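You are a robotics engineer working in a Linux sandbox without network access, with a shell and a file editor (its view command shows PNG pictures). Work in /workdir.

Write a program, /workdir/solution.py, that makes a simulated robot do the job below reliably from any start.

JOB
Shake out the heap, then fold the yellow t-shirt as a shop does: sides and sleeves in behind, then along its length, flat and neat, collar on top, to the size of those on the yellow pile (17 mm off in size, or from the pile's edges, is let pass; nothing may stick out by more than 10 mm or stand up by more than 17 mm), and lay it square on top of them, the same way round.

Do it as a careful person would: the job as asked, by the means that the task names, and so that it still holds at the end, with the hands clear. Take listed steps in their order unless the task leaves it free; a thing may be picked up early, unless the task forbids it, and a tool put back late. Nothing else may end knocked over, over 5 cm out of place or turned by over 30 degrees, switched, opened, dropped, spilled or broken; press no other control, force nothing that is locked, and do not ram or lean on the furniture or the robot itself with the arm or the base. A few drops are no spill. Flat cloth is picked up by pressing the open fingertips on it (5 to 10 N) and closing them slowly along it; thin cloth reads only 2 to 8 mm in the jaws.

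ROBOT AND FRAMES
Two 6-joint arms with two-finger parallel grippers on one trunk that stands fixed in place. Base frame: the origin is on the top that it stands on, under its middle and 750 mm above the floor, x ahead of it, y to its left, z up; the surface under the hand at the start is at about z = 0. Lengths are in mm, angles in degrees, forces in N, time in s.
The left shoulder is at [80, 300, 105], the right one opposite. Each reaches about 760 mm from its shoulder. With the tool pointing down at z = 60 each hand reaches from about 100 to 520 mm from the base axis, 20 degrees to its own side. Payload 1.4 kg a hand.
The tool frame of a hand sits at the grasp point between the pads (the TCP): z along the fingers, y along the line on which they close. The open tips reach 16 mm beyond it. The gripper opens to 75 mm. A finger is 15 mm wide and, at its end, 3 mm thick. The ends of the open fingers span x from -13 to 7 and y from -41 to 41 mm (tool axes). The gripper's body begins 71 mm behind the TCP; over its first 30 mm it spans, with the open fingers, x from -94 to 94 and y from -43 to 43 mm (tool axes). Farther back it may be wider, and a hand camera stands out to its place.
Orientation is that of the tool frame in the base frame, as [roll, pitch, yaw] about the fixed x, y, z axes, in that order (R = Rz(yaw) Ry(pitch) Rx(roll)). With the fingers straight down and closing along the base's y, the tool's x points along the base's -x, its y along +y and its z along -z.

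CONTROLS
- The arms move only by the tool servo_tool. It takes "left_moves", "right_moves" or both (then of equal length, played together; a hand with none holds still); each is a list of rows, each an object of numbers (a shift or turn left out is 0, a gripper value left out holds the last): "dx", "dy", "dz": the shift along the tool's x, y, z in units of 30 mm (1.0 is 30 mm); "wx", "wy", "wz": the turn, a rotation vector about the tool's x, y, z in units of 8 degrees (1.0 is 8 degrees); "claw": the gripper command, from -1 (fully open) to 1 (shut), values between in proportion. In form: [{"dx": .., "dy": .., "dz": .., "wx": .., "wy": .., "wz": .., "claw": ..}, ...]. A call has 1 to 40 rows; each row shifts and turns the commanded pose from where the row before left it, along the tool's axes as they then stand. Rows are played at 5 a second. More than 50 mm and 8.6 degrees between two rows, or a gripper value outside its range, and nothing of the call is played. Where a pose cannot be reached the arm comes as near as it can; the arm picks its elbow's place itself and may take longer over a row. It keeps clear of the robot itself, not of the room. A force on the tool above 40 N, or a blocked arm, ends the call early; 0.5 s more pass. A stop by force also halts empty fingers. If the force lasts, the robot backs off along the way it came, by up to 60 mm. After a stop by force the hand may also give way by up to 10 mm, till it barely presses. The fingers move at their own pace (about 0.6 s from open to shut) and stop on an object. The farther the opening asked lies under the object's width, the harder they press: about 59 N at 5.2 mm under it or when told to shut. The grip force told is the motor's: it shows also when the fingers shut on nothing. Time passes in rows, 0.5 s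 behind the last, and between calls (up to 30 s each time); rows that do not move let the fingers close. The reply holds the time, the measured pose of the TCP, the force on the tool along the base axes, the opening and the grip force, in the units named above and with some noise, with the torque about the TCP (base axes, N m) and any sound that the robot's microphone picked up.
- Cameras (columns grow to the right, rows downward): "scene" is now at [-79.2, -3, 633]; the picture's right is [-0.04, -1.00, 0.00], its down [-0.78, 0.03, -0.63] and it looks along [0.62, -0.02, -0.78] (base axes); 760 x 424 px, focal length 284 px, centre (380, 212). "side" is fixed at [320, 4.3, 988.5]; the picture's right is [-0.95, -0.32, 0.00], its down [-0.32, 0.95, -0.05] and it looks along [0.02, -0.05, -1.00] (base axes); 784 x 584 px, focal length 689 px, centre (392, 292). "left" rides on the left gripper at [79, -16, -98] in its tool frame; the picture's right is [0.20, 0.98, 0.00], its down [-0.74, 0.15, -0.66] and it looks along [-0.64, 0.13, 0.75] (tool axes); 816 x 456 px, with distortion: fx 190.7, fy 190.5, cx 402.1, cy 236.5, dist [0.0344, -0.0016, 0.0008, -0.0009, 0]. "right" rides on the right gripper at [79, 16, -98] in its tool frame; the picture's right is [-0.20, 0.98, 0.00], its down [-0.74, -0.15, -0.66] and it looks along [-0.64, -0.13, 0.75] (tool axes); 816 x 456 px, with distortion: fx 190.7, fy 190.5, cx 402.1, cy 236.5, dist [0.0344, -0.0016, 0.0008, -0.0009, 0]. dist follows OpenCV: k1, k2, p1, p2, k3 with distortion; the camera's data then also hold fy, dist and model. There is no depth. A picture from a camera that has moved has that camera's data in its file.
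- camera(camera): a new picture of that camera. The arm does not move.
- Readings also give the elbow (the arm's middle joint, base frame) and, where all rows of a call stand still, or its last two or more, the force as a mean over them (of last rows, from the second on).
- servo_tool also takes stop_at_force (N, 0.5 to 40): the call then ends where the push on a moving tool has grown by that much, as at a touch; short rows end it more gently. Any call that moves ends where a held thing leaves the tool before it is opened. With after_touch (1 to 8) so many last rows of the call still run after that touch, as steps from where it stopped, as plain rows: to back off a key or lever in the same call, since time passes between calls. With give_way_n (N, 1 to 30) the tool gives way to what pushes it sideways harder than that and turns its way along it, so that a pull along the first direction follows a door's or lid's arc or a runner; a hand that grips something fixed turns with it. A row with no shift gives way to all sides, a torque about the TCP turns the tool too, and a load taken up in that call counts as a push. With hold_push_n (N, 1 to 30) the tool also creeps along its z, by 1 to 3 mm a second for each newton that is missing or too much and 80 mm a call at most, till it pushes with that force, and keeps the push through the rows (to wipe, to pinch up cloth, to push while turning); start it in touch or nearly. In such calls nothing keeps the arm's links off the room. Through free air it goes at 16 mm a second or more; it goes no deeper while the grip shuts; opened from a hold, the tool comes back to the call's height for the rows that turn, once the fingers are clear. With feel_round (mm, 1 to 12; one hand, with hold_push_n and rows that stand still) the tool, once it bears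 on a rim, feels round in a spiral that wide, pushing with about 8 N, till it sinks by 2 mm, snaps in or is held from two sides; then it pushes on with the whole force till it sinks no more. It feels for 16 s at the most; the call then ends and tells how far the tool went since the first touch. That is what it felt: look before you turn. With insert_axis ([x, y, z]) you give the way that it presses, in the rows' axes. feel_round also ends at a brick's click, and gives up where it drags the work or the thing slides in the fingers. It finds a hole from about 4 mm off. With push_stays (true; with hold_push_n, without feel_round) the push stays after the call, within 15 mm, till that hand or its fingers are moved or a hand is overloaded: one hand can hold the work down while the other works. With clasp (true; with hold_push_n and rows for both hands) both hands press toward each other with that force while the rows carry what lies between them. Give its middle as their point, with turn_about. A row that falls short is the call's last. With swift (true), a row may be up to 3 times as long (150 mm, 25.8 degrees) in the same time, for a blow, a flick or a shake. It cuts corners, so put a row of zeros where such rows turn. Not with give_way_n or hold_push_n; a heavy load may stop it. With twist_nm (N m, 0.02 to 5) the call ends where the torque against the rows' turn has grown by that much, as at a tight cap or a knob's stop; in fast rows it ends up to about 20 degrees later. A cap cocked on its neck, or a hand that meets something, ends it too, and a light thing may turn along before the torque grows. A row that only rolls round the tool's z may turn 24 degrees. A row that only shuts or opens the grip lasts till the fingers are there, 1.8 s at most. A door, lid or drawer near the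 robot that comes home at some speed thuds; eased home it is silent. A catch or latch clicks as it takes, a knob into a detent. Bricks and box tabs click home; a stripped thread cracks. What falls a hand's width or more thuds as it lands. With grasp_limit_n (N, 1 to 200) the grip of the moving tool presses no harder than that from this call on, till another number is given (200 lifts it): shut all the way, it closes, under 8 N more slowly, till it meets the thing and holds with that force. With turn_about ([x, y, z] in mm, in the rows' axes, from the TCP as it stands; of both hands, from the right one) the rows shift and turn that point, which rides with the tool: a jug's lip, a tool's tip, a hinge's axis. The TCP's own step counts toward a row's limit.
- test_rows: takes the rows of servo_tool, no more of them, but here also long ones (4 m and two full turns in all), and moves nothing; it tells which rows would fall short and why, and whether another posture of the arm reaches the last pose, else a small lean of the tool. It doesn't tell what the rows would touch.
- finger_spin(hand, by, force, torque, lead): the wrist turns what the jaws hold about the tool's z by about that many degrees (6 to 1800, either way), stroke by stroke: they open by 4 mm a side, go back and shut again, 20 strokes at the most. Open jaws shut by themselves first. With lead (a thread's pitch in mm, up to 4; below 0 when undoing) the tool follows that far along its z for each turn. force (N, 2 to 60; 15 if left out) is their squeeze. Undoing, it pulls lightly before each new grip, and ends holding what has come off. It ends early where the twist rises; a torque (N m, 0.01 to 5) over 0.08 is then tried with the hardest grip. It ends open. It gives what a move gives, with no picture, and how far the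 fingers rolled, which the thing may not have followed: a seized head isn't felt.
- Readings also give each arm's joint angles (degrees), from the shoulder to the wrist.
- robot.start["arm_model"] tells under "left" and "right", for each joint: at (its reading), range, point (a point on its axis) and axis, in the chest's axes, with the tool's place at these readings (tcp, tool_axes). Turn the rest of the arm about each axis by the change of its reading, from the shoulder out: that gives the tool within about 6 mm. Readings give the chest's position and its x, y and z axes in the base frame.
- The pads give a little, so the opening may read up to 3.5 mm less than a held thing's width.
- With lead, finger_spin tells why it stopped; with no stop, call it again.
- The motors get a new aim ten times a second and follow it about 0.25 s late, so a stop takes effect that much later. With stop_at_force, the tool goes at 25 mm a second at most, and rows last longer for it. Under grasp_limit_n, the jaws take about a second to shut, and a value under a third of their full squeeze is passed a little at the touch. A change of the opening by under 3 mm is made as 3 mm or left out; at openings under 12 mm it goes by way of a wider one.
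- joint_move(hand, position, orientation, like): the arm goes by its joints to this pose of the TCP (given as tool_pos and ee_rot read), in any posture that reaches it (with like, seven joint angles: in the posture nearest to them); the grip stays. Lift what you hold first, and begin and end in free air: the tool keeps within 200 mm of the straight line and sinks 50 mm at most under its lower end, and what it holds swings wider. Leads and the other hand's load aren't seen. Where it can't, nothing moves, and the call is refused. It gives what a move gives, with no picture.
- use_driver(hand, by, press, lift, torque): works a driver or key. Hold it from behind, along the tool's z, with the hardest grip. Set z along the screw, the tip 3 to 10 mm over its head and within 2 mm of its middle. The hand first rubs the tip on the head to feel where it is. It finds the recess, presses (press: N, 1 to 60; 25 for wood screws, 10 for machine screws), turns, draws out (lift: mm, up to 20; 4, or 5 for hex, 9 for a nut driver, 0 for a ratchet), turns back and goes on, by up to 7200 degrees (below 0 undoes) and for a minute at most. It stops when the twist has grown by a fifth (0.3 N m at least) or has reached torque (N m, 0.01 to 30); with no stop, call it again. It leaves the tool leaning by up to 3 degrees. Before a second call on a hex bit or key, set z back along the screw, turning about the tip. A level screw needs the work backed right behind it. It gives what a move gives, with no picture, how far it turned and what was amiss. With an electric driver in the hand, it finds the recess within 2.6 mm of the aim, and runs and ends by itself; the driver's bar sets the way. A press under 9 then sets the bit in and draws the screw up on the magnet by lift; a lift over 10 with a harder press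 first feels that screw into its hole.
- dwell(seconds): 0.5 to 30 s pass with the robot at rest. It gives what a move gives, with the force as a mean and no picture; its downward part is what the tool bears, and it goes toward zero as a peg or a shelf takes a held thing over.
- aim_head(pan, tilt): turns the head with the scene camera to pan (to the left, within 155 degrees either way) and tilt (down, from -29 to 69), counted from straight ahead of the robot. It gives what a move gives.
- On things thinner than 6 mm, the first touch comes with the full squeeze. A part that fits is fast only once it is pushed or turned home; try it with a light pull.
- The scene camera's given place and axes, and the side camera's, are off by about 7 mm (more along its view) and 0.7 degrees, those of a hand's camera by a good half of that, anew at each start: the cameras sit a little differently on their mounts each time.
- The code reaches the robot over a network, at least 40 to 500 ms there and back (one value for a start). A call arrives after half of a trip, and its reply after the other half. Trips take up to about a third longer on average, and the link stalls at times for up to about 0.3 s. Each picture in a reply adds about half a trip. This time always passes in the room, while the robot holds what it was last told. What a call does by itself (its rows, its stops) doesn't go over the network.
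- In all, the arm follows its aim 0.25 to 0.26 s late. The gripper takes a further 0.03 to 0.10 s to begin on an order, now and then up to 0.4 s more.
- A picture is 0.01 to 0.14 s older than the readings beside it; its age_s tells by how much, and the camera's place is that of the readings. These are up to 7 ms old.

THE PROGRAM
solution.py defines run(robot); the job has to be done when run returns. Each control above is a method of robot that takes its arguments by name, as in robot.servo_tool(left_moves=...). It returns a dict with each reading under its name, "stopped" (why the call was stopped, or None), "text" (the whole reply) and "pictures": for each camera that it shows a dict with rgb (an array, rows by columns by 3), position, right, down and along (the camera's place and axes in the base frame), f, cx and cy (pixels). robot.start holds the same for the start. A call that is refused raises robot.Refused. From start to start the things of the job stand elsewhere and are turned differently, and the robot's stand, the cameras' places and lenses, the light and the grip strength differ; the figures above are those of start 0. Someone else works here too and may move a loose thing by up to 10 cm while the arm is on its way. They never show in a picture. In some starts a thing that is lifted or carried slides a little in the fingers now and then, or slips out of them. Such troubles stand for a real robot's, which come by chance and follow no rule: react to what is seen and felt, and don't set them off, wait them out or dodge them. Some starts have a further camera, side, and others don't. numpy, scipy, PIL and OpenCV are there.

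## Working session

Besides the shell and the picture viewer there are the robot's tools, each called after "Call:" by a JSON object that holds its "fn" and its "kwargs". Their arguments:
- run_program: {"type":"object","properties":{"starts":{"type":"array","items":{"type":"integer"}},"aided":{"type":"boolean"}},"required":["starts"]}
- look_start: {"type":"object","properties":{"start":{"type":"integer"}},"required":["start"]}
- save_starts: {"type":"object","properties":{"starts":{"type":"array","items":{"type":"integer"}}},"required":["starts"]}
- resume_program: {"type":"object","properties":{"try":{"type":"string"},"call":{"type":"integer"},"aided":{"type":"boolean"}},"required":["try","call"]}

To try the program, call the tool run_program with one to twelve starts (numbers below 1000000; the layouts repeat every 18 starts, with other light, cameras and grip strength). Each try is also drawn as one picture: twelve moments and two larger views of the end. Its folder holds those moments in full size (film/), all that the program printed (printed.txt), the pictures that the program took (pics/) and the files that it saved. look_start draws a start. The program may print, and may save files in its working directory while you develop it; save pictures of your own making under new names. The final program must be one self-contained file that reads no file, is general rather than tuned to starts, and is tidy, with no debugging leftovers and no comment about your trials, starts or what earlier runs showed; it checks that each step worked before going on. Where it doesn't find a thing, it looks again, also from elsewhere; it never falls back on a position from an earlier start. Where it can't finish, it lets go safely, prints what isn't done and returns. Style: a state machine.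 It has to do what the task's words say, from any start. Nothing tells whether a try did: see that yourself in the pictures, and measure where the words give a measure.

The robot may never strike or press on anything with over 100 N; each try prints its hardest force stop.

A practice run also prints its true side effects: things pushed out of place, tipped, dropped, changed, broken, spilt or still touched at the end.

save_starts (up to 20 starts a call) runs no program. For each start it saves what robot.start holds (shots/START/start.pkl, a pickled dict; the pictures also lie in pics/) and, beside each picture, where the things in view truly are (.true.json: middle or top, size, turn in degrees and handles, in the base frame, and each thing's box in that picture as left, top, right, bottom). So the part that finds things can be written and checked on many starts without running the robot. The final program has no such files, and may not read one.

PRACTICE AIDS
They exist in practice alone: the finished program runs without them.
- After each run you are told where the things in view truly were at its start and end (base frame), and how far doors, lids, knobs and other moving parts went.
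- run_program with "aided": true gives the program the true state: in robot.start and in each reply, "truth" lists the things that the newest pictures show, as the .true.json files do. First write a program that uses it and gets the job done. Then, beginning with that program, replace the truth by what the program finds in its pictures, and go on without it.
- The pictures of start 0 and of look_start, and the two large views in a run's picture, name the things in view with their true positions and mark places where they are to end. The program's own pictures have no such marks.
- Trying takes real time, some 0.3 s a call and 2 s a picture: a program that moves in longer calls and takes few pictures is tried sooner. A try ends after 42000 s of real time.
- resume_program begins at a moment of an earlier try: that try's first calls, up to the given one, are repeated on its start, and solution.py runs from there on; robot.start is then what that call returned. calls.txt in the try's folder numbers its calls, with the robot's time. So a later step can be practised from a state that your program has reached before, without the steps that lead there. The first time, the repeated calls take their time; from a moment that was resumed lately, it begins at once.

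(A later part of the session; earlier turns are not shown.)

View /workdir/v/a.png

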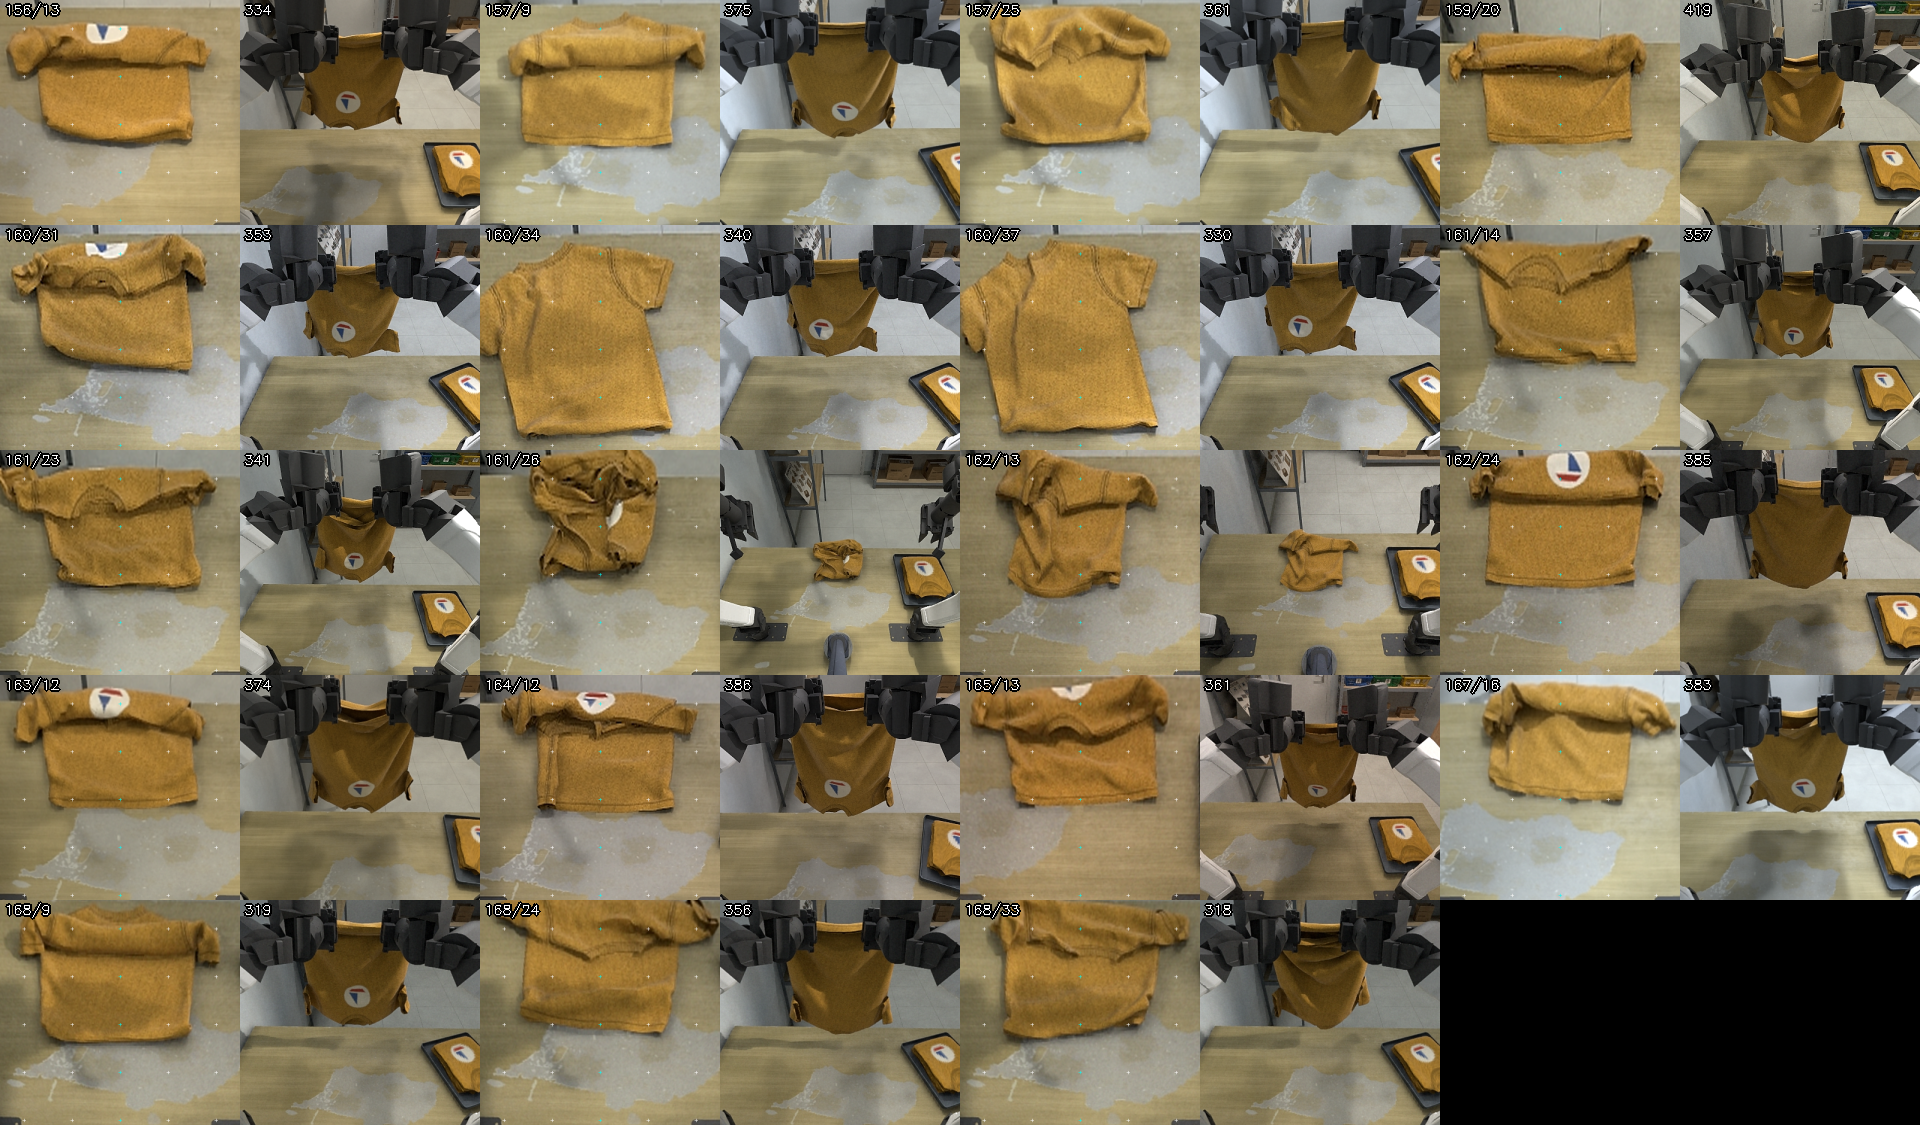

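```bash
cd /workdir && wc -l src/*.py && cat src/a_arm.py src/b_motion.py
```

```text
  136 src/a_arm.py
  249 src/b_motion.py
  279 src/c_vision.py
  326 src/d_skills.py
  478 src/e_job.py
 1468 total
"""Shakes out a heaped t-shirt, folds it as a shop does and lays it on the pile of folded ones."""
import cv2
import numpy as np
from scipy import ndimage, optimize
from scipy.spatial.transform import Rotation

# ------------------------------------------------------------------ geometry

UP = np.array([0.0, 0.0, 1.0])


def unit(v):
    v = np.asarray(v, float)
    return v / np.maximum(np.linalg.norm(v, axis=-1, keepdims=True), 1e-9)


def direction(degrees):
    return np.array([np.cos(np.radians(degrees)), np.sin(np.radians(degrees))])


def bearing(v):
    return float(np.degrees(np.arctan2(v[1], v[0])))


def wrap(degrees):
    return (degrees + 180.0) % 360.0 - 180.0


def at(xy, z):
    return np.array([xy[0], xy[1], z], float)


def turn2(degrees):
    c, s = direction(degrees)
    return np.array([[c, -s], [s, c]])


def rotation(vectors):
    """Rotation matrices for an array of rotation vectors in degrees."""
    vectors = np.asarray(vectors, float)
    return Rotation.from_rotvec(vectors.reshape(-1, 3), degrees=True).as_matrix().reshape(vectors.shape + (3,))


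def rotation_vector(matrices):
    return Rotation.from_matrix(matrices).as_rotvec(degrees=True)


def attitude(heading, lean=0.0, toward=None):
    """A hand's attitude: the swing of its fingertips from straight down (x, y), and its heading.

    The fingers close across the heading, and the hand's camera rides behind it."""
    return np.append(lean * direction(heading if toward is None else toward), heading)


def tool_frame(swing, heading):
    nil = np.zeros_like(swing[..., 0])
    lean = rotation(np.stack([swing[..., 1], -swing[..., 0], nil], -1))
    return lean @ (rotation(np.asarray(heading)[..., None] * UP) * [-1, 1, -1])


def attitude_of(frame):
    z = frame[:, 2]
    swing = unit(z[:2]) * np.degrees(np.arccos(np.clip(-z[2], -1, 1)))
    return np.append(swing, bearing(-tool_frame(swing, 0.0).T[0] @ frame[:, :2] * [-1, -1]))


# ------------------------------------------------------------------ the arms

HANDS = ("left", "right")
SIDE = {"left": 1.0, "right": -1.0}
OTHER = {"left": "right", "right": "left"}
UPPER_ARM, FOREARM, FOREARM_BEND, WRIST, HAND, HAND_OFFSET = 264.0, 252.2, 13.8, 74.0, 166.3, 44.0
JOINT_RANGE = np.array([[-148, 148], [-88, 118], [2, 175], [-88, 88], [-88, 88], [-118, 118]], float)
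TIP = 16.0
# Balls (x, y, z, radius) that cover the gripper and its camera, in the left tool's frame.
HAND_BALLS = np.array([[-4, 0, 8, 10], [-8, 53, -36, 11], [-12, -52, -28, 14], [-82, 46, -57, 11],
                       [-85, -51, -60, 12], [-45, 0, -140, 30], [90, -20, -103, 10], [29, -10, -120, 8]], float)
# Radii of the balls on the wrist, its motor, the forearm's end, the forearm, the elbow and the upper arm.
ARM_RADII = np.array([41, 41, 56, 30, 54, 70, 43, 43], float)
BALL_RADII = np.concatenate([HAND_BALLS[:, 3], ARM_RADII])


def shoulder(hand):
    return np.array([60.0, 300.0 * SIDE[hand], 105.0])


def solve_arm(hand, pos, rot):
    """For arrays of tool poses: the room left to the joint limits, and the balls that cover the arm."""
    x, z = rot[..., 0], rot[..., 2]
    base = shoulder(hand)
    wrist = pos - HAND * z - HAND_OFFSET * x
    w = wrist - base
    out = unit(w * [1, 1, 0])
    across = np.stack([-out[..., 1], out[..., 0], out[..., 2]], -1)
    pitch = np.arctan2((z * out).sum(-1), z[..., 2])
    pitch = np.where(pitch < -np.pi / 2, pitch + 2 * np.pi, pitch)
    sin, cos = np.sin(pitch)[..., None], np.cos(pitch)[..., None]
    r = (w * out).sum(-1) - 20.0 - WRIST * sin[..., 0]
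    h = w[..., 2] - WRIST * cos[..., 0]
    span = np.hypot(r, h)
    bend = np.arccos(np.clip((span ** 2 - UPPER_ARM ** 2 - FOREARM ** 2) / (2 * UPPER_ARM * FOREARM), -1, 1))
    lift = np.arctan2(r, h) - np.arctan2(FOREARM * np.sin(bend), UPPER_ARM + FOREARM * np.cos(bend))
    unrolled = cos * out - sin * UP
    roll = np.arctan2((np.cross(unrolled, x) * z).sum(-1), (unrolled * x).sum(-1))
    joints = np.degrees(np.stack([np.arctan2(out[..., 1], out[..., 0]), lift, bend, pitch - lift - bend,
                                  np.arcsin(np.clip((z * across).sum(-1), -1, 1)), roll], -1))
    joints += [0, 0, FOREARM_BEND, -FOREARM_BEND, 0, 0]
    slack = np.minimum(joints - JOINT_RANGE[:, 0], JOINT_RANGE[:, 1] - joints).min(-1)
    slack = np.minimum(slack, (UPPER_ARM + FOREARM - span) / 2)
    root = base + 20.0 * out
    elbow = root + UPPER_ARM * (np.sin(lift)[..., None] * out + np.cos(lift)[..., None] * UP)
    knuckle = wrist - WRIST * (sin * out + cos * UP)
    local = HAND_BALLS[:, :3] * [1, SIDE[hand], 1]
    on_hand = pos[..., None, :] + local @ np.swapaxes(rot, -1, -2)
    on_arm = np.stack([wrist, wrist - 62 * unrolled, knuckle, (2 * knuckle + elbow) / 3, (knuckle + 2 * elbow) / 3,
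                       elbow, (2 * elbow + root) / 3, (elbow + 2 * root) / 3], -2)
    return slack, np.concatenate([on_hand, on_arm], -2)


def body_gap(hand, balls):
    """Distance of an arm from the head's post, the arms' bases and plates, and its own upper arm."""
    n = len(HAND_BALLS)
    x, y, z = balls[..., 0], balls[..., 1], balls[..., 2]
    post = np.minimum(np.hypot(x + 0.3 * z, y) - 34, np.sqrt(x * x + y * y + np.maximum(z - 71, 0) ** 2) - 48)
    ahead, above = (x - 60) ** 2, np.maximum(z - 95, 0) ** 2
    plates = np.sqrt(ahead + np.maximum(abs(abs(y) - 300) - 87, 0) ** 2 + z * z) - 68
    other = np.sqrt(ahead + (y + 300 * SIDE[hand]) ** 2 + above) - 73
    own = np.sqrt(ahead + (y - 300 * SIDE[hand]) ** 2 + above) - 73
    gap = (np.minimum(post, other) - BALL_RADII).min(-1)
    gap = np.minimum(gap, (np.minimum(own, plates) - BALL_RADII)[..., :n + 3].min(-1))
    return np.minimum(gap, ball_gap(balls[..., :n, :], balls[..., -3:, :], BALL_RADII[:n], BALL_RADII[-3:]))


def ball_gap(a, b, radii_a=BALL_RADII, radii_b=BALL_RADII):
    square = (a * a).sum(-1)[..., :, None] + (b * b).sum(-1)[..., None, :] - 2 * a @ np.swapaxes(b, -1, -2)
    return (np.sqrt(np.maximum(square, 0)) - radii_a[:, None] - radii_b).min((-1, -2))


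# ------------------------------------------------------------------ moving

OPEN_GAP = 75.0
EXTRA_LEAN = np.arange(-30.0, 116.0, 5.0)
EXTRA_TWIST = np.arange(-48.0, 49.0, 8.0)
SLACK_WANTED, GAP_WANTED = 7.0, 18.0
DETOURS = ((130.0, 20.0), (200.0, 60.0), (60.0, 110.0))


class Trouble(Exception):
    """A step did not work; the state machine looks afresh."""


class Blocked(Trouble):
    """The arms have no clear way for a move, so trying the same again is of no use."""


class Goal:
    """Where a hand is to be at the end of a leg. What is None stays; a firm attitude is not to be bent."""

    def __init__(self, pos=None, att=None, gap=None, firm=False, by=(0.0, 0.0, 0.0)):
        self.pos, self.att, self.gap, self.firm, self.by = pos, att, gap, firm, by

    def pose_from(self, pos, att):
        return (pos if self.pos is None else self.pos) + self.by, att if self.att is None else self.att


class Leg:
    """A straight piece of a move, for one or both hands, at so many mm a row. A free leg may take a detour."""

    def __init__(self, goals, pace=46.0, rows=1, free=False):
        self.goals, self.pace, self.rows, self.free = goals, pace, rows, free


def radial(hand, pos):
    return unit(np.asarray(pos)[..., :2] - shoulder(hand)[:2])


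def rows_needed(track, pace):
    """For each step of a track, the share of a row that its shift or its turn takes."""
    frames = tool_frame(track[:, 3:5], track[:, 5])
    turns = np.linalg.norm(rotation_vector(np.swapaxes(frames[:-1], 1, 2) @ frames[1:]), axis=1)
    return np.maximum(np.linalg.norm(np.diff(track[:, :3], axis=0), axis=1) / pace, turns / 8.3)


class Arms:
    """Plans and plays moves in the base frame, and keeps track of the commanded poses."""

    def __init__(self, robot):
        self.robot = robot
        self.reading = robot.start
        self.pos, self.att = {}, {}
        self.gap = {hand: OPEN_GAP if self.opening(hand) > 20 else 0.0 for hand in HANDS}
        self.walls = []
        for hand in HANDS:
            self.adopt_reading(hand)

    def tcp(self, hand):
        return np.array(self.reading[hand + "_tool_pos"], float)

    def frame(self, hand):
        return Rotation.from_euler("xyz", self.reading[hand + "_ee_rot"], degrees=True).as_matrix()

    def opening(self, hand):
        return self.reading[hand + "_finger_gap"]

    def balls(self, hand):
        return solve_arm(hand, self.tcp(hand), self.frame(hand))[1]

    def adopt_reading(self, hand):
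        self.pos[hand], self.att[hand] = self.tcp(hand), attitude_of(self.frame(hand))

    def strain(self, hand, pos, frame, other=None):
        """How far poses fall short of the wanted room to the joint limits, the robot and the room; 0 is fine."""
        slack, balls = solve_arm(hand, pos, frame)
        gap = body_gap(hand, balls)
        if other is not None:
            gap = np.minimum(gap, ball_gap(balls, other))
        gap = np.minimum(gap, (balls[..., 3:, 2] - BALL_RADII[3:]).min(-1))
        for normal, offset in self.walls:
            gap = np.minimum(gap, (offset - balls[..., :2] @ normal - np.minimum(BALL_RADII, 56)).min(-1))
        return np.maximum(np.maximum((SLACK_WANTED - slack) / SLACK_WANTED, (GAP_WANTED - gap) / GAP_WANTED), 0)

    def leaned_clear(self, hand, pos, att, way):
        """The attitude with the least lean added in a direction that leaves the arm clear."""
        leans = np.arange(0, 120, 2.5)
        swings = att[:2] + leans[:, None] * way
        strain = self.strain(hand, pos, tool_frame(swings, np.full(len(leans), att[2])))
        return np.append(swings[np.argmin(strain + 2e-3 * leans)], att[2])

    def goal(self, hand, pos):
        """A goal at which the hand leans away from its shoulder, the more the higher it is."""
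        return Goal(pos, attitude(bearing(radial(hand, pos)), max(0.21 * (pos[2] - 105), 10.0)))

    def stance(self, wishes, play=45.0):
        """For hands that are to pinch at (place, heading): the nearest clear attitudes with level fingertips."""
        turns, leans = (a.ravel() for a in np.meshgrid(np.linspace(-play, play, 19), np.arange(-10.0, 51.0, 5.0)))
        options = []
        for hand, (xy, heading) in wishes.items():
            atts = np.array([attitude(heading + turn, lean) for turn, lean in zip(turns, leans)])
            frames = tool_frame(atts[:, :2], atts[:, 2])
            strain = np.max([self.strain(hand, at(xy, z), frames) for z in (TIP, 55.0)], 0)
            cost = 12 * strain + 12 * strain ** 2 + (turns / 30) ** 2 + (leans / 30) ** 2
            best = np.argsort(cost)[:170]
            options.append((atts[best], cost[best], solve_arm(hand, at(xy, TIP), frames[best])[1]))
        if len(options) == 1:
            return dict(zip(wishes, options[0][0]))
        (atts, cost, balls), (other_atts, other_cost, other_balls) = options
        crowding = np.maximum(1.4 - ball_gap(balls[:, None], other_balls) / GAP_WANTED, 0)
        total = cost[:, None] + other_cost + 12 * crowding + 12 * crowding ** 2
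        first, second = np.unravel_index(total.argmin(), total.shape)
        return dict(zip(wishes, (atts[first], other_atts[second])))

    def sample(self, legs, start):
        """Cuts legs into short steps: for each hand the positions, the attitudes wished and their firmness."""
        hands = [hand for hand in HANDS if any(hand in leg.goals for leg in legs)]
        track = {hand: [np.concatenate([*start[hand], [1.0]])] for hand in hands}
        ends = []
        for leg in legs:
            last, new = {hand: track[hand][-1] for hand in hands}, {}
            for hand in hands:
                goal = leg.goals.get(hand, Goal(firm=last[hand][6] > 0))
                new[hand] = np.concatenate([*goal.pose_from(last[hand][:3], last[hand][3:6]), [float(goal.firm)]])
                if not goal.firm:
                    new[hand][3:6] = self.leaned_clear(hand, new[hand][:3], new[hand][3:6], radial(hand, new[hand]))
                was, now = (bearing(radial(hand, row[:3])) for row in (last[hand], new[hand]))
                new[hand][5] = last[hand][5] + wrap(now - was) + wrap(new[hand][5] - now) - wrap(last[hand][5] - was)
            steps = int(max(max(np.linalg.norm(new[hand][:3] - last[hand][:3]) / 14,
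                                np.linalg.norm(new[hand][3:6] - last[hand][3:6]) / 7) for hand in hands)) + 1
            for hand in hands:
                rows = np.linspace(last[hand], new[hand], steps + 1)[1:]
                rows[:-1, 6] = min(last[hand][6], new[hand][6]) if len(ends) else 0.0
                track[hand].extend(rows)
            ends.append(len(track[hands[0]]) - 1)
        return {hand: np.array(rows) for hand, rows in track.items()}, ends

    def ease(self, hand, track, other):
        """Leans and twists the hand along a track, as little as will keep the arm clear."""
        pos, att = track[:, :3], track[:, 3:6]
        if self.strain(hand, pos, tool_frame(att[:, :2], att[:, 2]), other)[1:].max() == 0:
            return att
        out = radial(hand, pos)
        swing = att[:, None, None, :2] + EXTRA_LEAN[:, None, None] * out[:, None, None, :]
        frames = tool_frame(swing, att[:, None, None, 2] + EXTRA_TWIST).astype(np.float32)
        strain = self.strain(hand, pos[:, None, None, :], frames, None if other is None else other[:, None, None])
        bent = (EXTRA_LEAN[:, None] / 40) ** 2 + (EXTRA_TWIST / 25) ** 2
        cost = 40 * strain + 60 * strain ** 2 + bent * (1 + 3000 * track[:, 6, None, None])
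        total, moves = cost[0] + 1e6 * bent, []
        shifts = [(i, j) for i in (0, -1, 1) for j in (0, -1, 1)]
        for step_cost in cost[1:]:
            padded = np.pad(total, 1, constant_values=1e12)
            options = np.stack([padded[1 + i:1 + i + bent.shape[0], 1 + j:1 + j + bent.shape[1]]
                                + 0.3 * (abs(i) + abs(j)) for i, j in shifts])
            moves.append(options.argmin(0))
            total = options.min(0) + step_cost
        cells = [np.array(np.unravel_index(total.argmin(), total.shape))]
        for move in moves[::-1]:
            cells.append(cells[-1] + shifts[move[tuple(cells[-1])]])
        cells = np.array(cells[::-1])
        extra = np.stack([EXTRA_LEAN[cells[:, 0]], EXTRA_TWIST[cells[:, 1]]], -1)
        loose = np.flatnonzero(track[:-1, 6] == 0)
        extra[loose] = (extra[loose - 1] + 2 * extra[loose] + extra[loose + 1]) / 4
        return att + np.column_stack([extra[:, :1] * out, extra[:, 1]])

    def plan(self, legs, start=None):
        """Returns the tracks of the hands that move, the steps at which the legs end, and the worst strain."""
        start = start or {hand: (self.pos[hand], self.att[hand]) for hand in HANDS}
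        tracks, ends = self.sample(legs, start)

        def arm_along(hand):
            if hand not in tracks:
                pos, att = start[hand]
                return np.repeat(solve_arm(hand, pos, tool_frame(att[:2], att[2]))[1][None], ends[-1] + 1, 0)
            track = tracks[hand]
            return solve_arm(hand, track[:, :3], tool_frame(track[:, 3:5], track[:, 5]))[1]

        for order, hand in enumerate(tracks):
            other = None if order == 0 and len(tracks) == 2 else arm_along(OTHER[hand])
            tracks[hand][:, 3:6] = self.ease(hand, tracks[hand], other)
        worst = 0.0
        for hand, track in tracks.items():
            strain = self.strain(hand, track[:, :3], tool_frame(track[:, 3:5], track[:, 5]), arm_along(OTHER[hand]))
            worst = max(worst, float(np.where(strain > strain[0], strain, np.minimum(strain, 0.9))[1:].max()))
        return tracks, ends, worst

    def with_detours(self, legs, ahead, above):
        """The legs with a waypoint put into each free one, ahead of and above its end that is nearer the arm's base."""
        places, result = {hand: (self.pos[hand], self.att[hand]) for hand in HANDS}, []
        for leg in legs:
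            ends = {hand: goal.pose_from(*places[hand]) for hand, goal in leg.goals.items()}
            if leg.free:
                nearer = {hand: min(places[hand], end, key=lambda pose: np.linalg.norm(pose[0] - shoulder(hand)))
                          for hand, end in ends.items()}
                result.append(Leg({hand: Goal(pos + [ahead, 0, above], att) for hand, (pos, att) in nearer.items()}))
            result.append(leg)
            places.update(ends)
        return result

    def move(self, legs, **options):
        tracks, ends, strain = self.plan(legs)
        direct = legs
        for detour in DETOURS if any(leg.free for leg in legs) else ():
            if strain > 0.6:
                longer = self.with_detours(direct, *detour)
                plan = self.plan(longer)
                if plan[2] < strain:
                    legs, (tracks, ends, strain) = longer, plan
        if strain > 1.3:
            raise Blocked("no clear way for the arm")
        rows = {hand: [] for hand in tracks}
        first = 0
        for leg, last in zip(legs, ends):
            effort = np.max([rows_needed(track[first:last + 1], leg.pace) for track in tracks.values()], 0)
            clock = np.concatenate([[0], np.cumsum(effort + 1e-6)])
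            count = max(leg.rows, int(np.ceil(clock[-1] - 1e-3)))
            for hand, track in tracks.items():
                goal = leg.goals.get(hand, Goal())
                gaps = np.linspace(self.gap[hand], self.gap[hand] if goal.gap is None else goal.gap, count + 1)[1:]
                for moment, gap in zip(np.linspace(0, clock[-1], count + 1)[1:], gaps):
                    pose = np.array([np.interp(moment, clock, track[first:last + 1, k]) for k in range(6)])
                    rows[hand].append(self.row_to(hand, pose[:3], pose[3:], gap))
            first = last
        self.play(rows, **options)

    def row_to(self, hand, pos, att, gap):
        frame = tool_frame(self.att[hand][:2], self.att[hand][2])
        shift = frame.T @ (pos - self.pos[hand]) / 30.0
        turn = rotation_vector(frame.T @ tool_frame(att[:2], att[2])) / 8.0
        self.pos[hand], self.att[hand], self.gap[hand] = pos, att, gap
        values = [*shift, *turn, 1.0 - 2.0 * gap / OPEN_GAP]
        return {key: float(value) for key, value in zip(("dx", "dy", "dz", "wx", "wy", "wz", "claw"), values)}

    def play(self, rows, **options):
        count = len(next(iter(rows.values())))
        for first in range(0, count, 40):
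            moves = {hand + "_moves": part[first:first + 40] for hand, part in rows.items()}
            self.reading = self.robot.servo_tool(**moves, **options)
            if self.reading["stopped"]:
                break
        pressing = {hand: self.pos[hand][2] < self.tcp(hand)[2] and self.pos[hand][2] < 70 for hand in rows}
        astray = [hand for hand in rows
                  if np.linalg.norm(self.tcp(hand) - self.pos[hand]) > (45 if pressing[hand] else 38)]
        if self.reading["stopped"] or astray:
            for hand in rows:
                self.adopt_reading(hand)
                self.gap[hand] = self.opening(hand) if self.opening(hand) > 18 else 0.0
            raise Trouble("a move ended short of its goal")
```

```bash
cd /workdir && cat src/c_vision.py
```

```text
# ------------------------------------------------------------------ seeing

PILE_TOP, RIM_TOP, TRAY_MARGIN = 46.0, 22.0, 25.0


class Frame:
    """A place on the table with a heading: u runs along the heading, v to its left."""

    def __init__(self, origin, heading=0.0):
        self.origin, self.heading = np.array(origin[:2], float), float(heading)

    def place(self, uv):
        return self.origin + np.asarray(uv, float) @ turn2(self.heading).T

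    def local(self, xy):
        return (np.asarray(xy, float)[..., :2] - self.origin) @ turn2(self.heading)

    def point(self, u, v, z):
        return at(self.place([u, v]), z)

    def moved(self, u, v, turn=0.0):
        return Frame(self.place([u, v]), self.heading + turn)

    def near(self, other, distance, turn):
        return np.linalg.norm(self.origin - other.origin) < distance and abs(wrap(self.heading - other.heading)) < turn

    def box(self, half_length, half_width):
        return self.place(np.array([[1, 1], [1, -1], [-1, -1], [-1, 1]]) * [half_length, half_width])


def raster(first, second, step):
    return np.stack(np.meshgrid(np.arange(*first, step), np.arange(*second, step), indexing="ij"), -1)


def raised(xy, z):
    return np.concatenate([xy, np.broadcast_to(z, xy.shape[:-1])[..., None]], -1)


def pieces(mask, least=1):
    """The connected pieces of a mask, the largest first."""
    labels, _ = ndimage.label(mask)
    sizes = np.bincount(labels.ravel())[1:]
    return [labels == k + 1 for k in np.argsort(-sizes)[:8] if sizes[k] >= least]


class View:
    """A picture, sorted by colour into yellow cloth (with its print), wood and dark things."""

    def __init__(self, picture):
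        self.picture = picture
        self.position = np.array(picture["position"], float)
        self.axes = np.array([picture["right"], picture["down"], picture["along"]], float)
        rgb = cv2.GaussianBlur(picture["rgb"][..., :3].astype(np.float32), (0, 0), 0.7) + 6
        warmth, redness = np.log(rgb[..., 0] / rgb[..., 2]), np.log(rgb[..., 0] / rgb[..., 1])
        self.light = rgb.mean(-1)
        vivid = warmth[warmth > 0.85]
        level = np.clip(np.median(vivid) - 0.33, 0.6, 0.9) if vivid.size > 300 else 0.72
        yellow = ndimage.binary_opening((warmth > level) & (redness < 0.6 * warmth), np.ones((2, 2)))
        self.wood = (warmth > level - 0.55) & (warmth < level - 0.1) & (redness < 0.3 * warmth + 0.04)
        if yellow.any():
            sheen = (warmth > level - 0.24) & (redness > np.median(redness[yellow]) - 0.09) & (redness < 0.6 * warmth)
            yellow = ndimage.binary_dilation(yellow, iterations=4, mask=sheen)
        self.dark = (warmth < level - 0.45) & (self.light < 0.8 * np.median(self.light[self.wood | yellow]))
        self.ink = ((warmth < level - 1.15) | (redness > np.maximum(0.6, 0.75 * warmth))) & (self.light > 20)
        holes, _ = ndimage.label(ndimage.binary_fill_holes(yellow) & ~yellow)
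        self.print = np.isin(holes, np.setdiff1d(holes[self.ink], 0))
        self.cloth = yellow | self.print

    def pixels(self, points):
        p = self.picture
        x, y, z = np.moveaxis((points - self.position) @ self.axes.T, -1, 0)
        x, y = x / np.maximum(z, 1e-3), y / np.maximum(z, 1e-3)
        k1, k2, p1, p2, k3 = p["dist"] if p.get("dist") is not None else np.zeros(5)
        r2 = np.minimum(x * x + y * y, 9.0)
        scale = 1 + r2 * (k1 + r2 * (k2 + r2 * k3))
        u = p["cx"] + p["f"] * (x * scale + 2 * p1 * x * y + p2 * (r2 + 2 * x * x))
        v = p["cy"] + (p.get("fy") or p["f"]) * (y * scale + p1 * (r2 + 2 * y * y) + 2 * p2 * x * y)
        return np.where((z > 1)[..., None], np.clip(np.stack([u, v], -1) - 0.5, -9e3, 9e3), -9e3).astype(np.float32)

    def sample(self, image, points):
        pixels = self.pixels(points).reshape(len(points), -1, 2)
        return cv2.remap(image.astype(np.float32), pixels, None, cv2.INTER_LINEAR).reshape(points.shape[:-1])

    def shows(self, mask, points):
        return self.sample(mask, points) > 0.5

    def covers(self, points):
        return self.shows(np.ones_like(self.light), points)

    def ignore(self, points):
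        """Takes no cloth from the part of the picture that these points span."""
        if ((points - self.position) @ self.axes[2]).min() > 20:
            spanned = np.zeros(self.light.shape, np.uint8)
            cv2.fillConvexPoly(spanned, cv2.convexHull(np.round(self.pixels(points)).astype(np.int32)), 1)
            self.cloth, self.print = self.cloth & (spanned == 0), self.print & (spanned == 0)


class HandView(View):
    """A picture of a hand's camera, with the place of that hand's fingers."""

    def __init__(self, picture, tcp, frame, opening):
        super().__init__(picture)
        self.eye, self.frame, self.opening = (self.position - tcp) @ frame, frame, opening

    def covers(self, points):
        rays = (points - self.position) @ self.frame
        crossing = self.eye + rays * ((7.0 - self.eye[0]) / np.minimum(rays[..., 0], -1e-3))[..., None]
        out, back = abs(crossing[..., 1]) - self.opening / 2, TIP - crossing[..., 2]
        hidden = (back > -7) & (out < 9 + 0.8 * back) & ((out > -7 - 0.1 * back) | (back > 50))
        return super().covers(points) & ~hidden


class Shape:
    """A silhouette as a mask on a raster, with ways to measure its outline."""

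    def __init__(self, mask, grid, marked=None):
        self.mask, self.grid = mask, grid
        self.step = grid[1, 0, 0] - grid[0, 0, 0]
        self.points = grid[mask]
        self.area = len(self.points) * self.step ** 2
        self.marks = grid[mask & marked] if marked is not None else grid[:0, 0]
        self.print_area = len(self.marks) * self.step ** 2

    def extent(self, axis):
        return self.points[:, axis].min(), self.points[:, axis].max()

    def tip(self, way, depth=4.0):
        """The point that lies farthest in a direction."""
        along = self.points @ unit(way)
        outer = self.points[along > along.max() - depth]
        middle = outer[np.argmin(np.linalg.norm(outer - np.median(outer, 0), axis=1))]
        return middle + (along.max() - middle @ unit(way)) * unit(way)

    def core(self):
        """The middle of the part that lies deepest inside."""
        depth = ndimage.distance_transform_edt(np.pad(self.mask, 1))[1:-1, 1:-1]
        return self.grid[pieces(depth > 0.6 * depth.max())[0]].mean(0)

    def inward(self, point, reach=45.0):
        """The direction from a point of the outline into the cloth near it."""
        return unit(self.points[np.linalg.norm(self.points - point, axis=1) < reach].mean(0) - point)

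    def border(self, axis, sign, low, high):
        """The outermost points along an axis, for the stretch of the other axis from low to high."""
        mask, grid = (self.mask, self.grid) if axis == 1 else (self.mask.T, self.grid.swapaxes(0, 1))
        mask, grid = (mask[:, ::-1], grid[:, ::-1]) if sign > 0 else (mask, grid)
        lines = np.flatnonzero(mask.any(1) & (grid[:, 0, 1 - axis] >= low) & (grid[:, 0, 1 - axis] <= high))
        if len(lines) < 3:
            raise Trouble("an edge is not where it was expected")
        return grid[lines, mask[lines].argmax(1)] + sign * self.step / 2 * np.eye(2)[axis]

    def edge(self, axis, sign, low, high):
        """A straight edge: its place at the middle of the stretch, and its slope."""
        points = self.border(axis, sign, low, high)
        along, across = points[:, 1 - axis] - (low + high) / 2, points[:, axis]
        half = len(points) // 2
        slope = np.median((across[-half:] - across[:half]) / (along[-half:] - along[:half]))
        return float(np.median(across - slope * along)), float(slope)

    def bulge(self, axis, sign, low, high):
        """How far anything sticks out of a straight edge."""
        place, slope = self.edge(axis, sign, low, high)
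        points = self.border(axis, sign, low - 30, high + 30)
        return (sign * (points[:, axis] - place - slope * (points[:, 1 - axis] - (low + high) / 2))).max()


class Drape(Shape):
    """The silhouette of cloth that hangs from a height, as v and z, and the straight line that its lower edge follows."""

    def __init__(self, mask, grid, marked, top):
        super().__init__(mask, grid, marked)
        self.top = top

        def band(tilt, low, high):
            v, z = ((self.points - [0, top]) @ turn2(tilt)).T
            bottom = np.percentile(z, 0.3)
            return v[(z >= bottom + low) & (z < bottom + high)], -bottom

        self.tilt = max(np.arange(-40.0, 41.0, 2.0), key=lambda tilt: len(band(tilt, 0, 32)[0]))
        edge, self.depth = band(self.tilt, 0, 32)
        self.breadth = 6.0 * len(np.unique(np.round(edge / 6)))
        self.middle = (edge.min() + edge.max()) / 2
        self.overhang = np.ptp(band(self.tilt, 0, 110)[0]) - self.breadth

    def depths(self):
        """How far down the cloth reaches, at some places near its middle."""
        return np.array([self.top - self.points[abs(self.points[:, 0] - v) < 8, 1].min(initial=self.top)
                         for v in np.arange(-100, 101, 40)])

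    def print_depth(self):
        """How far down the print hangs, or None where it does not show."""
        return self.top - self.marks[:, 1].mean() if self.print_area > 2000 else None


def lying(view, frame, u_range, v_range, heights=(4.0,), step=2.0, least=3000.0):
    """The largest piece of cloth in a part of a frame; of a thick thing, what shows at all the heights."""
    grid = raster(u_range, v_range, step)
    mask = np.all([view.shows(view.cloth, raised(frame.place(grid), z)) for z in heights], 0)
    found = pieces(mask, least / step ** 2)
    if not found:
        raise Trouble("no cloth is seen on the table")
    return Shape(found[0], grid, view.shows(view.print, raised(frame.place(grid), max(heights))))


def hanging(view, frame, v_range, top):
    """The cloth that hangs in the upright plane u = 0 of a frame, as v and height."""
    grid = raster(v_range, (-40.0, top), 3.0)
    points = raised(frame.place(grid[..., :1] * [0, 1]), grid[..., 1])
    found = [piece for piece in pieces(view.shows(view.cloth, points), 400) if grid[piece][:, 1].max() > top - 90]
    if not found:
        raise Trouble("no cloth hangs from the hand")
    return Drape(found[0], grid, view.shows(view.print, points), top)


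def table_edges(views):
    """The four edges of the table top, each as its outward normal and its distance from the origin."""
    grid = raster((-900.0, 900.0), (-900.0, 900.0), 6.0)
    radius, floor = np.linalg.norm(grid, axis=-1), raised(grid, 0.0)
    seen = np.any([view.covers(floor) for view in views], 0) & (radius < 900)
    wood = ndimage.binary_opening(np.any([view.shows(view.wood, floor) for view in views], 0) & seen, np.ones((5, 5)))
    top = np.any([piece & (radius[piece].min() < 480) for piece in pieces(wood, 300)] + [radius < 20], 0)
    rim = top & ~ndimage.binary_erosion(top) & ndimage.binary_erosion(seen, iterations=3)
    if rim.sum() < 100:
        raise Trouble("the table top is not seen")

    def edge_along(heading):
        inner, outer = np.percentile(grid[top][::5] @ direction(heading), [93, 100])
        counts, bins = np.histogram(grid[rim] @ direction(heading), np.arange(inner, outer + 16, 4))
        counts = np.convolve(counts, [1, 1, 1], "same")
        return counts.max(), bins[counts.argmax()] + 5 if counts.max() > 25 else outer

    heading = max(np.arange(-60.0, 30.0), key=lambda angle: sum(edge_along(angle + 90 * k)[0] ** 2 for k in range(4)))
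    return [(direction(heading + 90 * k), float(edge_along(heading + 90 * k)[1])) for k in range(4)]


class Folded:
    """A folded shirt: its frame (at its middle, heading from the collar to the fold), length and width."""

    def __init__(self, view, frame, heights):
        for _ in range(3):
            shape = lying(view, frame, (-170, 170), (-150, 150), heights, 1.5)
            (near, far), (right, left) = shape.extent(0), shape.extent(1)
            middle = (left + right) / 2
            sides = [shape.edge(1, sign, 0.7 * near + 0.3 * far, 0.1 * near + 0.9 * far) for sign in (1, -1)]
            fold = shape.edge(0, 1, middle - 0.33 * (left - right), middle + 0.33 * (left - right))
            self.length, self.width = fold[0] - near, sides[0][0] - sides[1][0]
            turn = np.degrees(np.arctan((sides[0][1] + sides[1][1]) / 2))
            frame = frame.moved((fold[0] + near) / 2, (sides[0][0] + sides[1][0]) / 2, turn)
        self.frame, self.shape = frame, shape


class Spread:
    """A shirt that lies with its hem toward the robot: its frame (at the hem's middle), length and half width."""

    def __init__(self, view, frame, height=4.0):
        for _ in range(3):
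            shape = lying(view, frame, (-70, 520), (-290, 290), (height,))
            hem = shape.edge(0, -1, -55, 55)[0]
            (left, left_slope), (right, right_slope) = (shape.edge(1, sign, hem + 40, hem + 220) for sign in (1, -1))
            self.length, self.half = shape.extent(0)[1] - hem, (left - right) / 2
            turn = np.degrees(np.arctan((left_slope + right_slope) / 2))
            frame = frame.moved(hem + 130, (left + right) / 2, turn).moved(-130, 0)
        self.frame, self.shape = frame, lying(view, frame, (-70, 520), (-290, 290), (height,))


def pile_guess(view):
    """The rough frame of the yellow pile: the piece of cloth with a print on it and a dark tray round it."""
    grid = raster((0.0, 760.0), (-760.0, 760.0), 4.0)
    cloth = view.shows(view.cloth, raised(grid, PILE_TOP - 4)) & view.shows(view.cloth, raised(grid, RIM_TOP))
    dark, marked = view.shows(view.dark, raised(grid, RIM_TOP)), view.shows(view.print, raised(grid, PILE_TOP))
    for piece in pieces(cloth, 25000 / 16):
        away = ndimage.distance_transform_edt(~piece) * 4
        if dark[(away > 6) & (away < 18)].mean() > 0.3 and (piece & marked).sum() > 80:
            middle, _, angle = cv2.minAreaRect(grid[piece].astype(np.float32))
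            fold_way = bearing(grid[piece & marked].mean(0) - middle)
            return Frame(middle, fold_way + wrap(4 * (angle - fold_way)) / 4)
    return None
```

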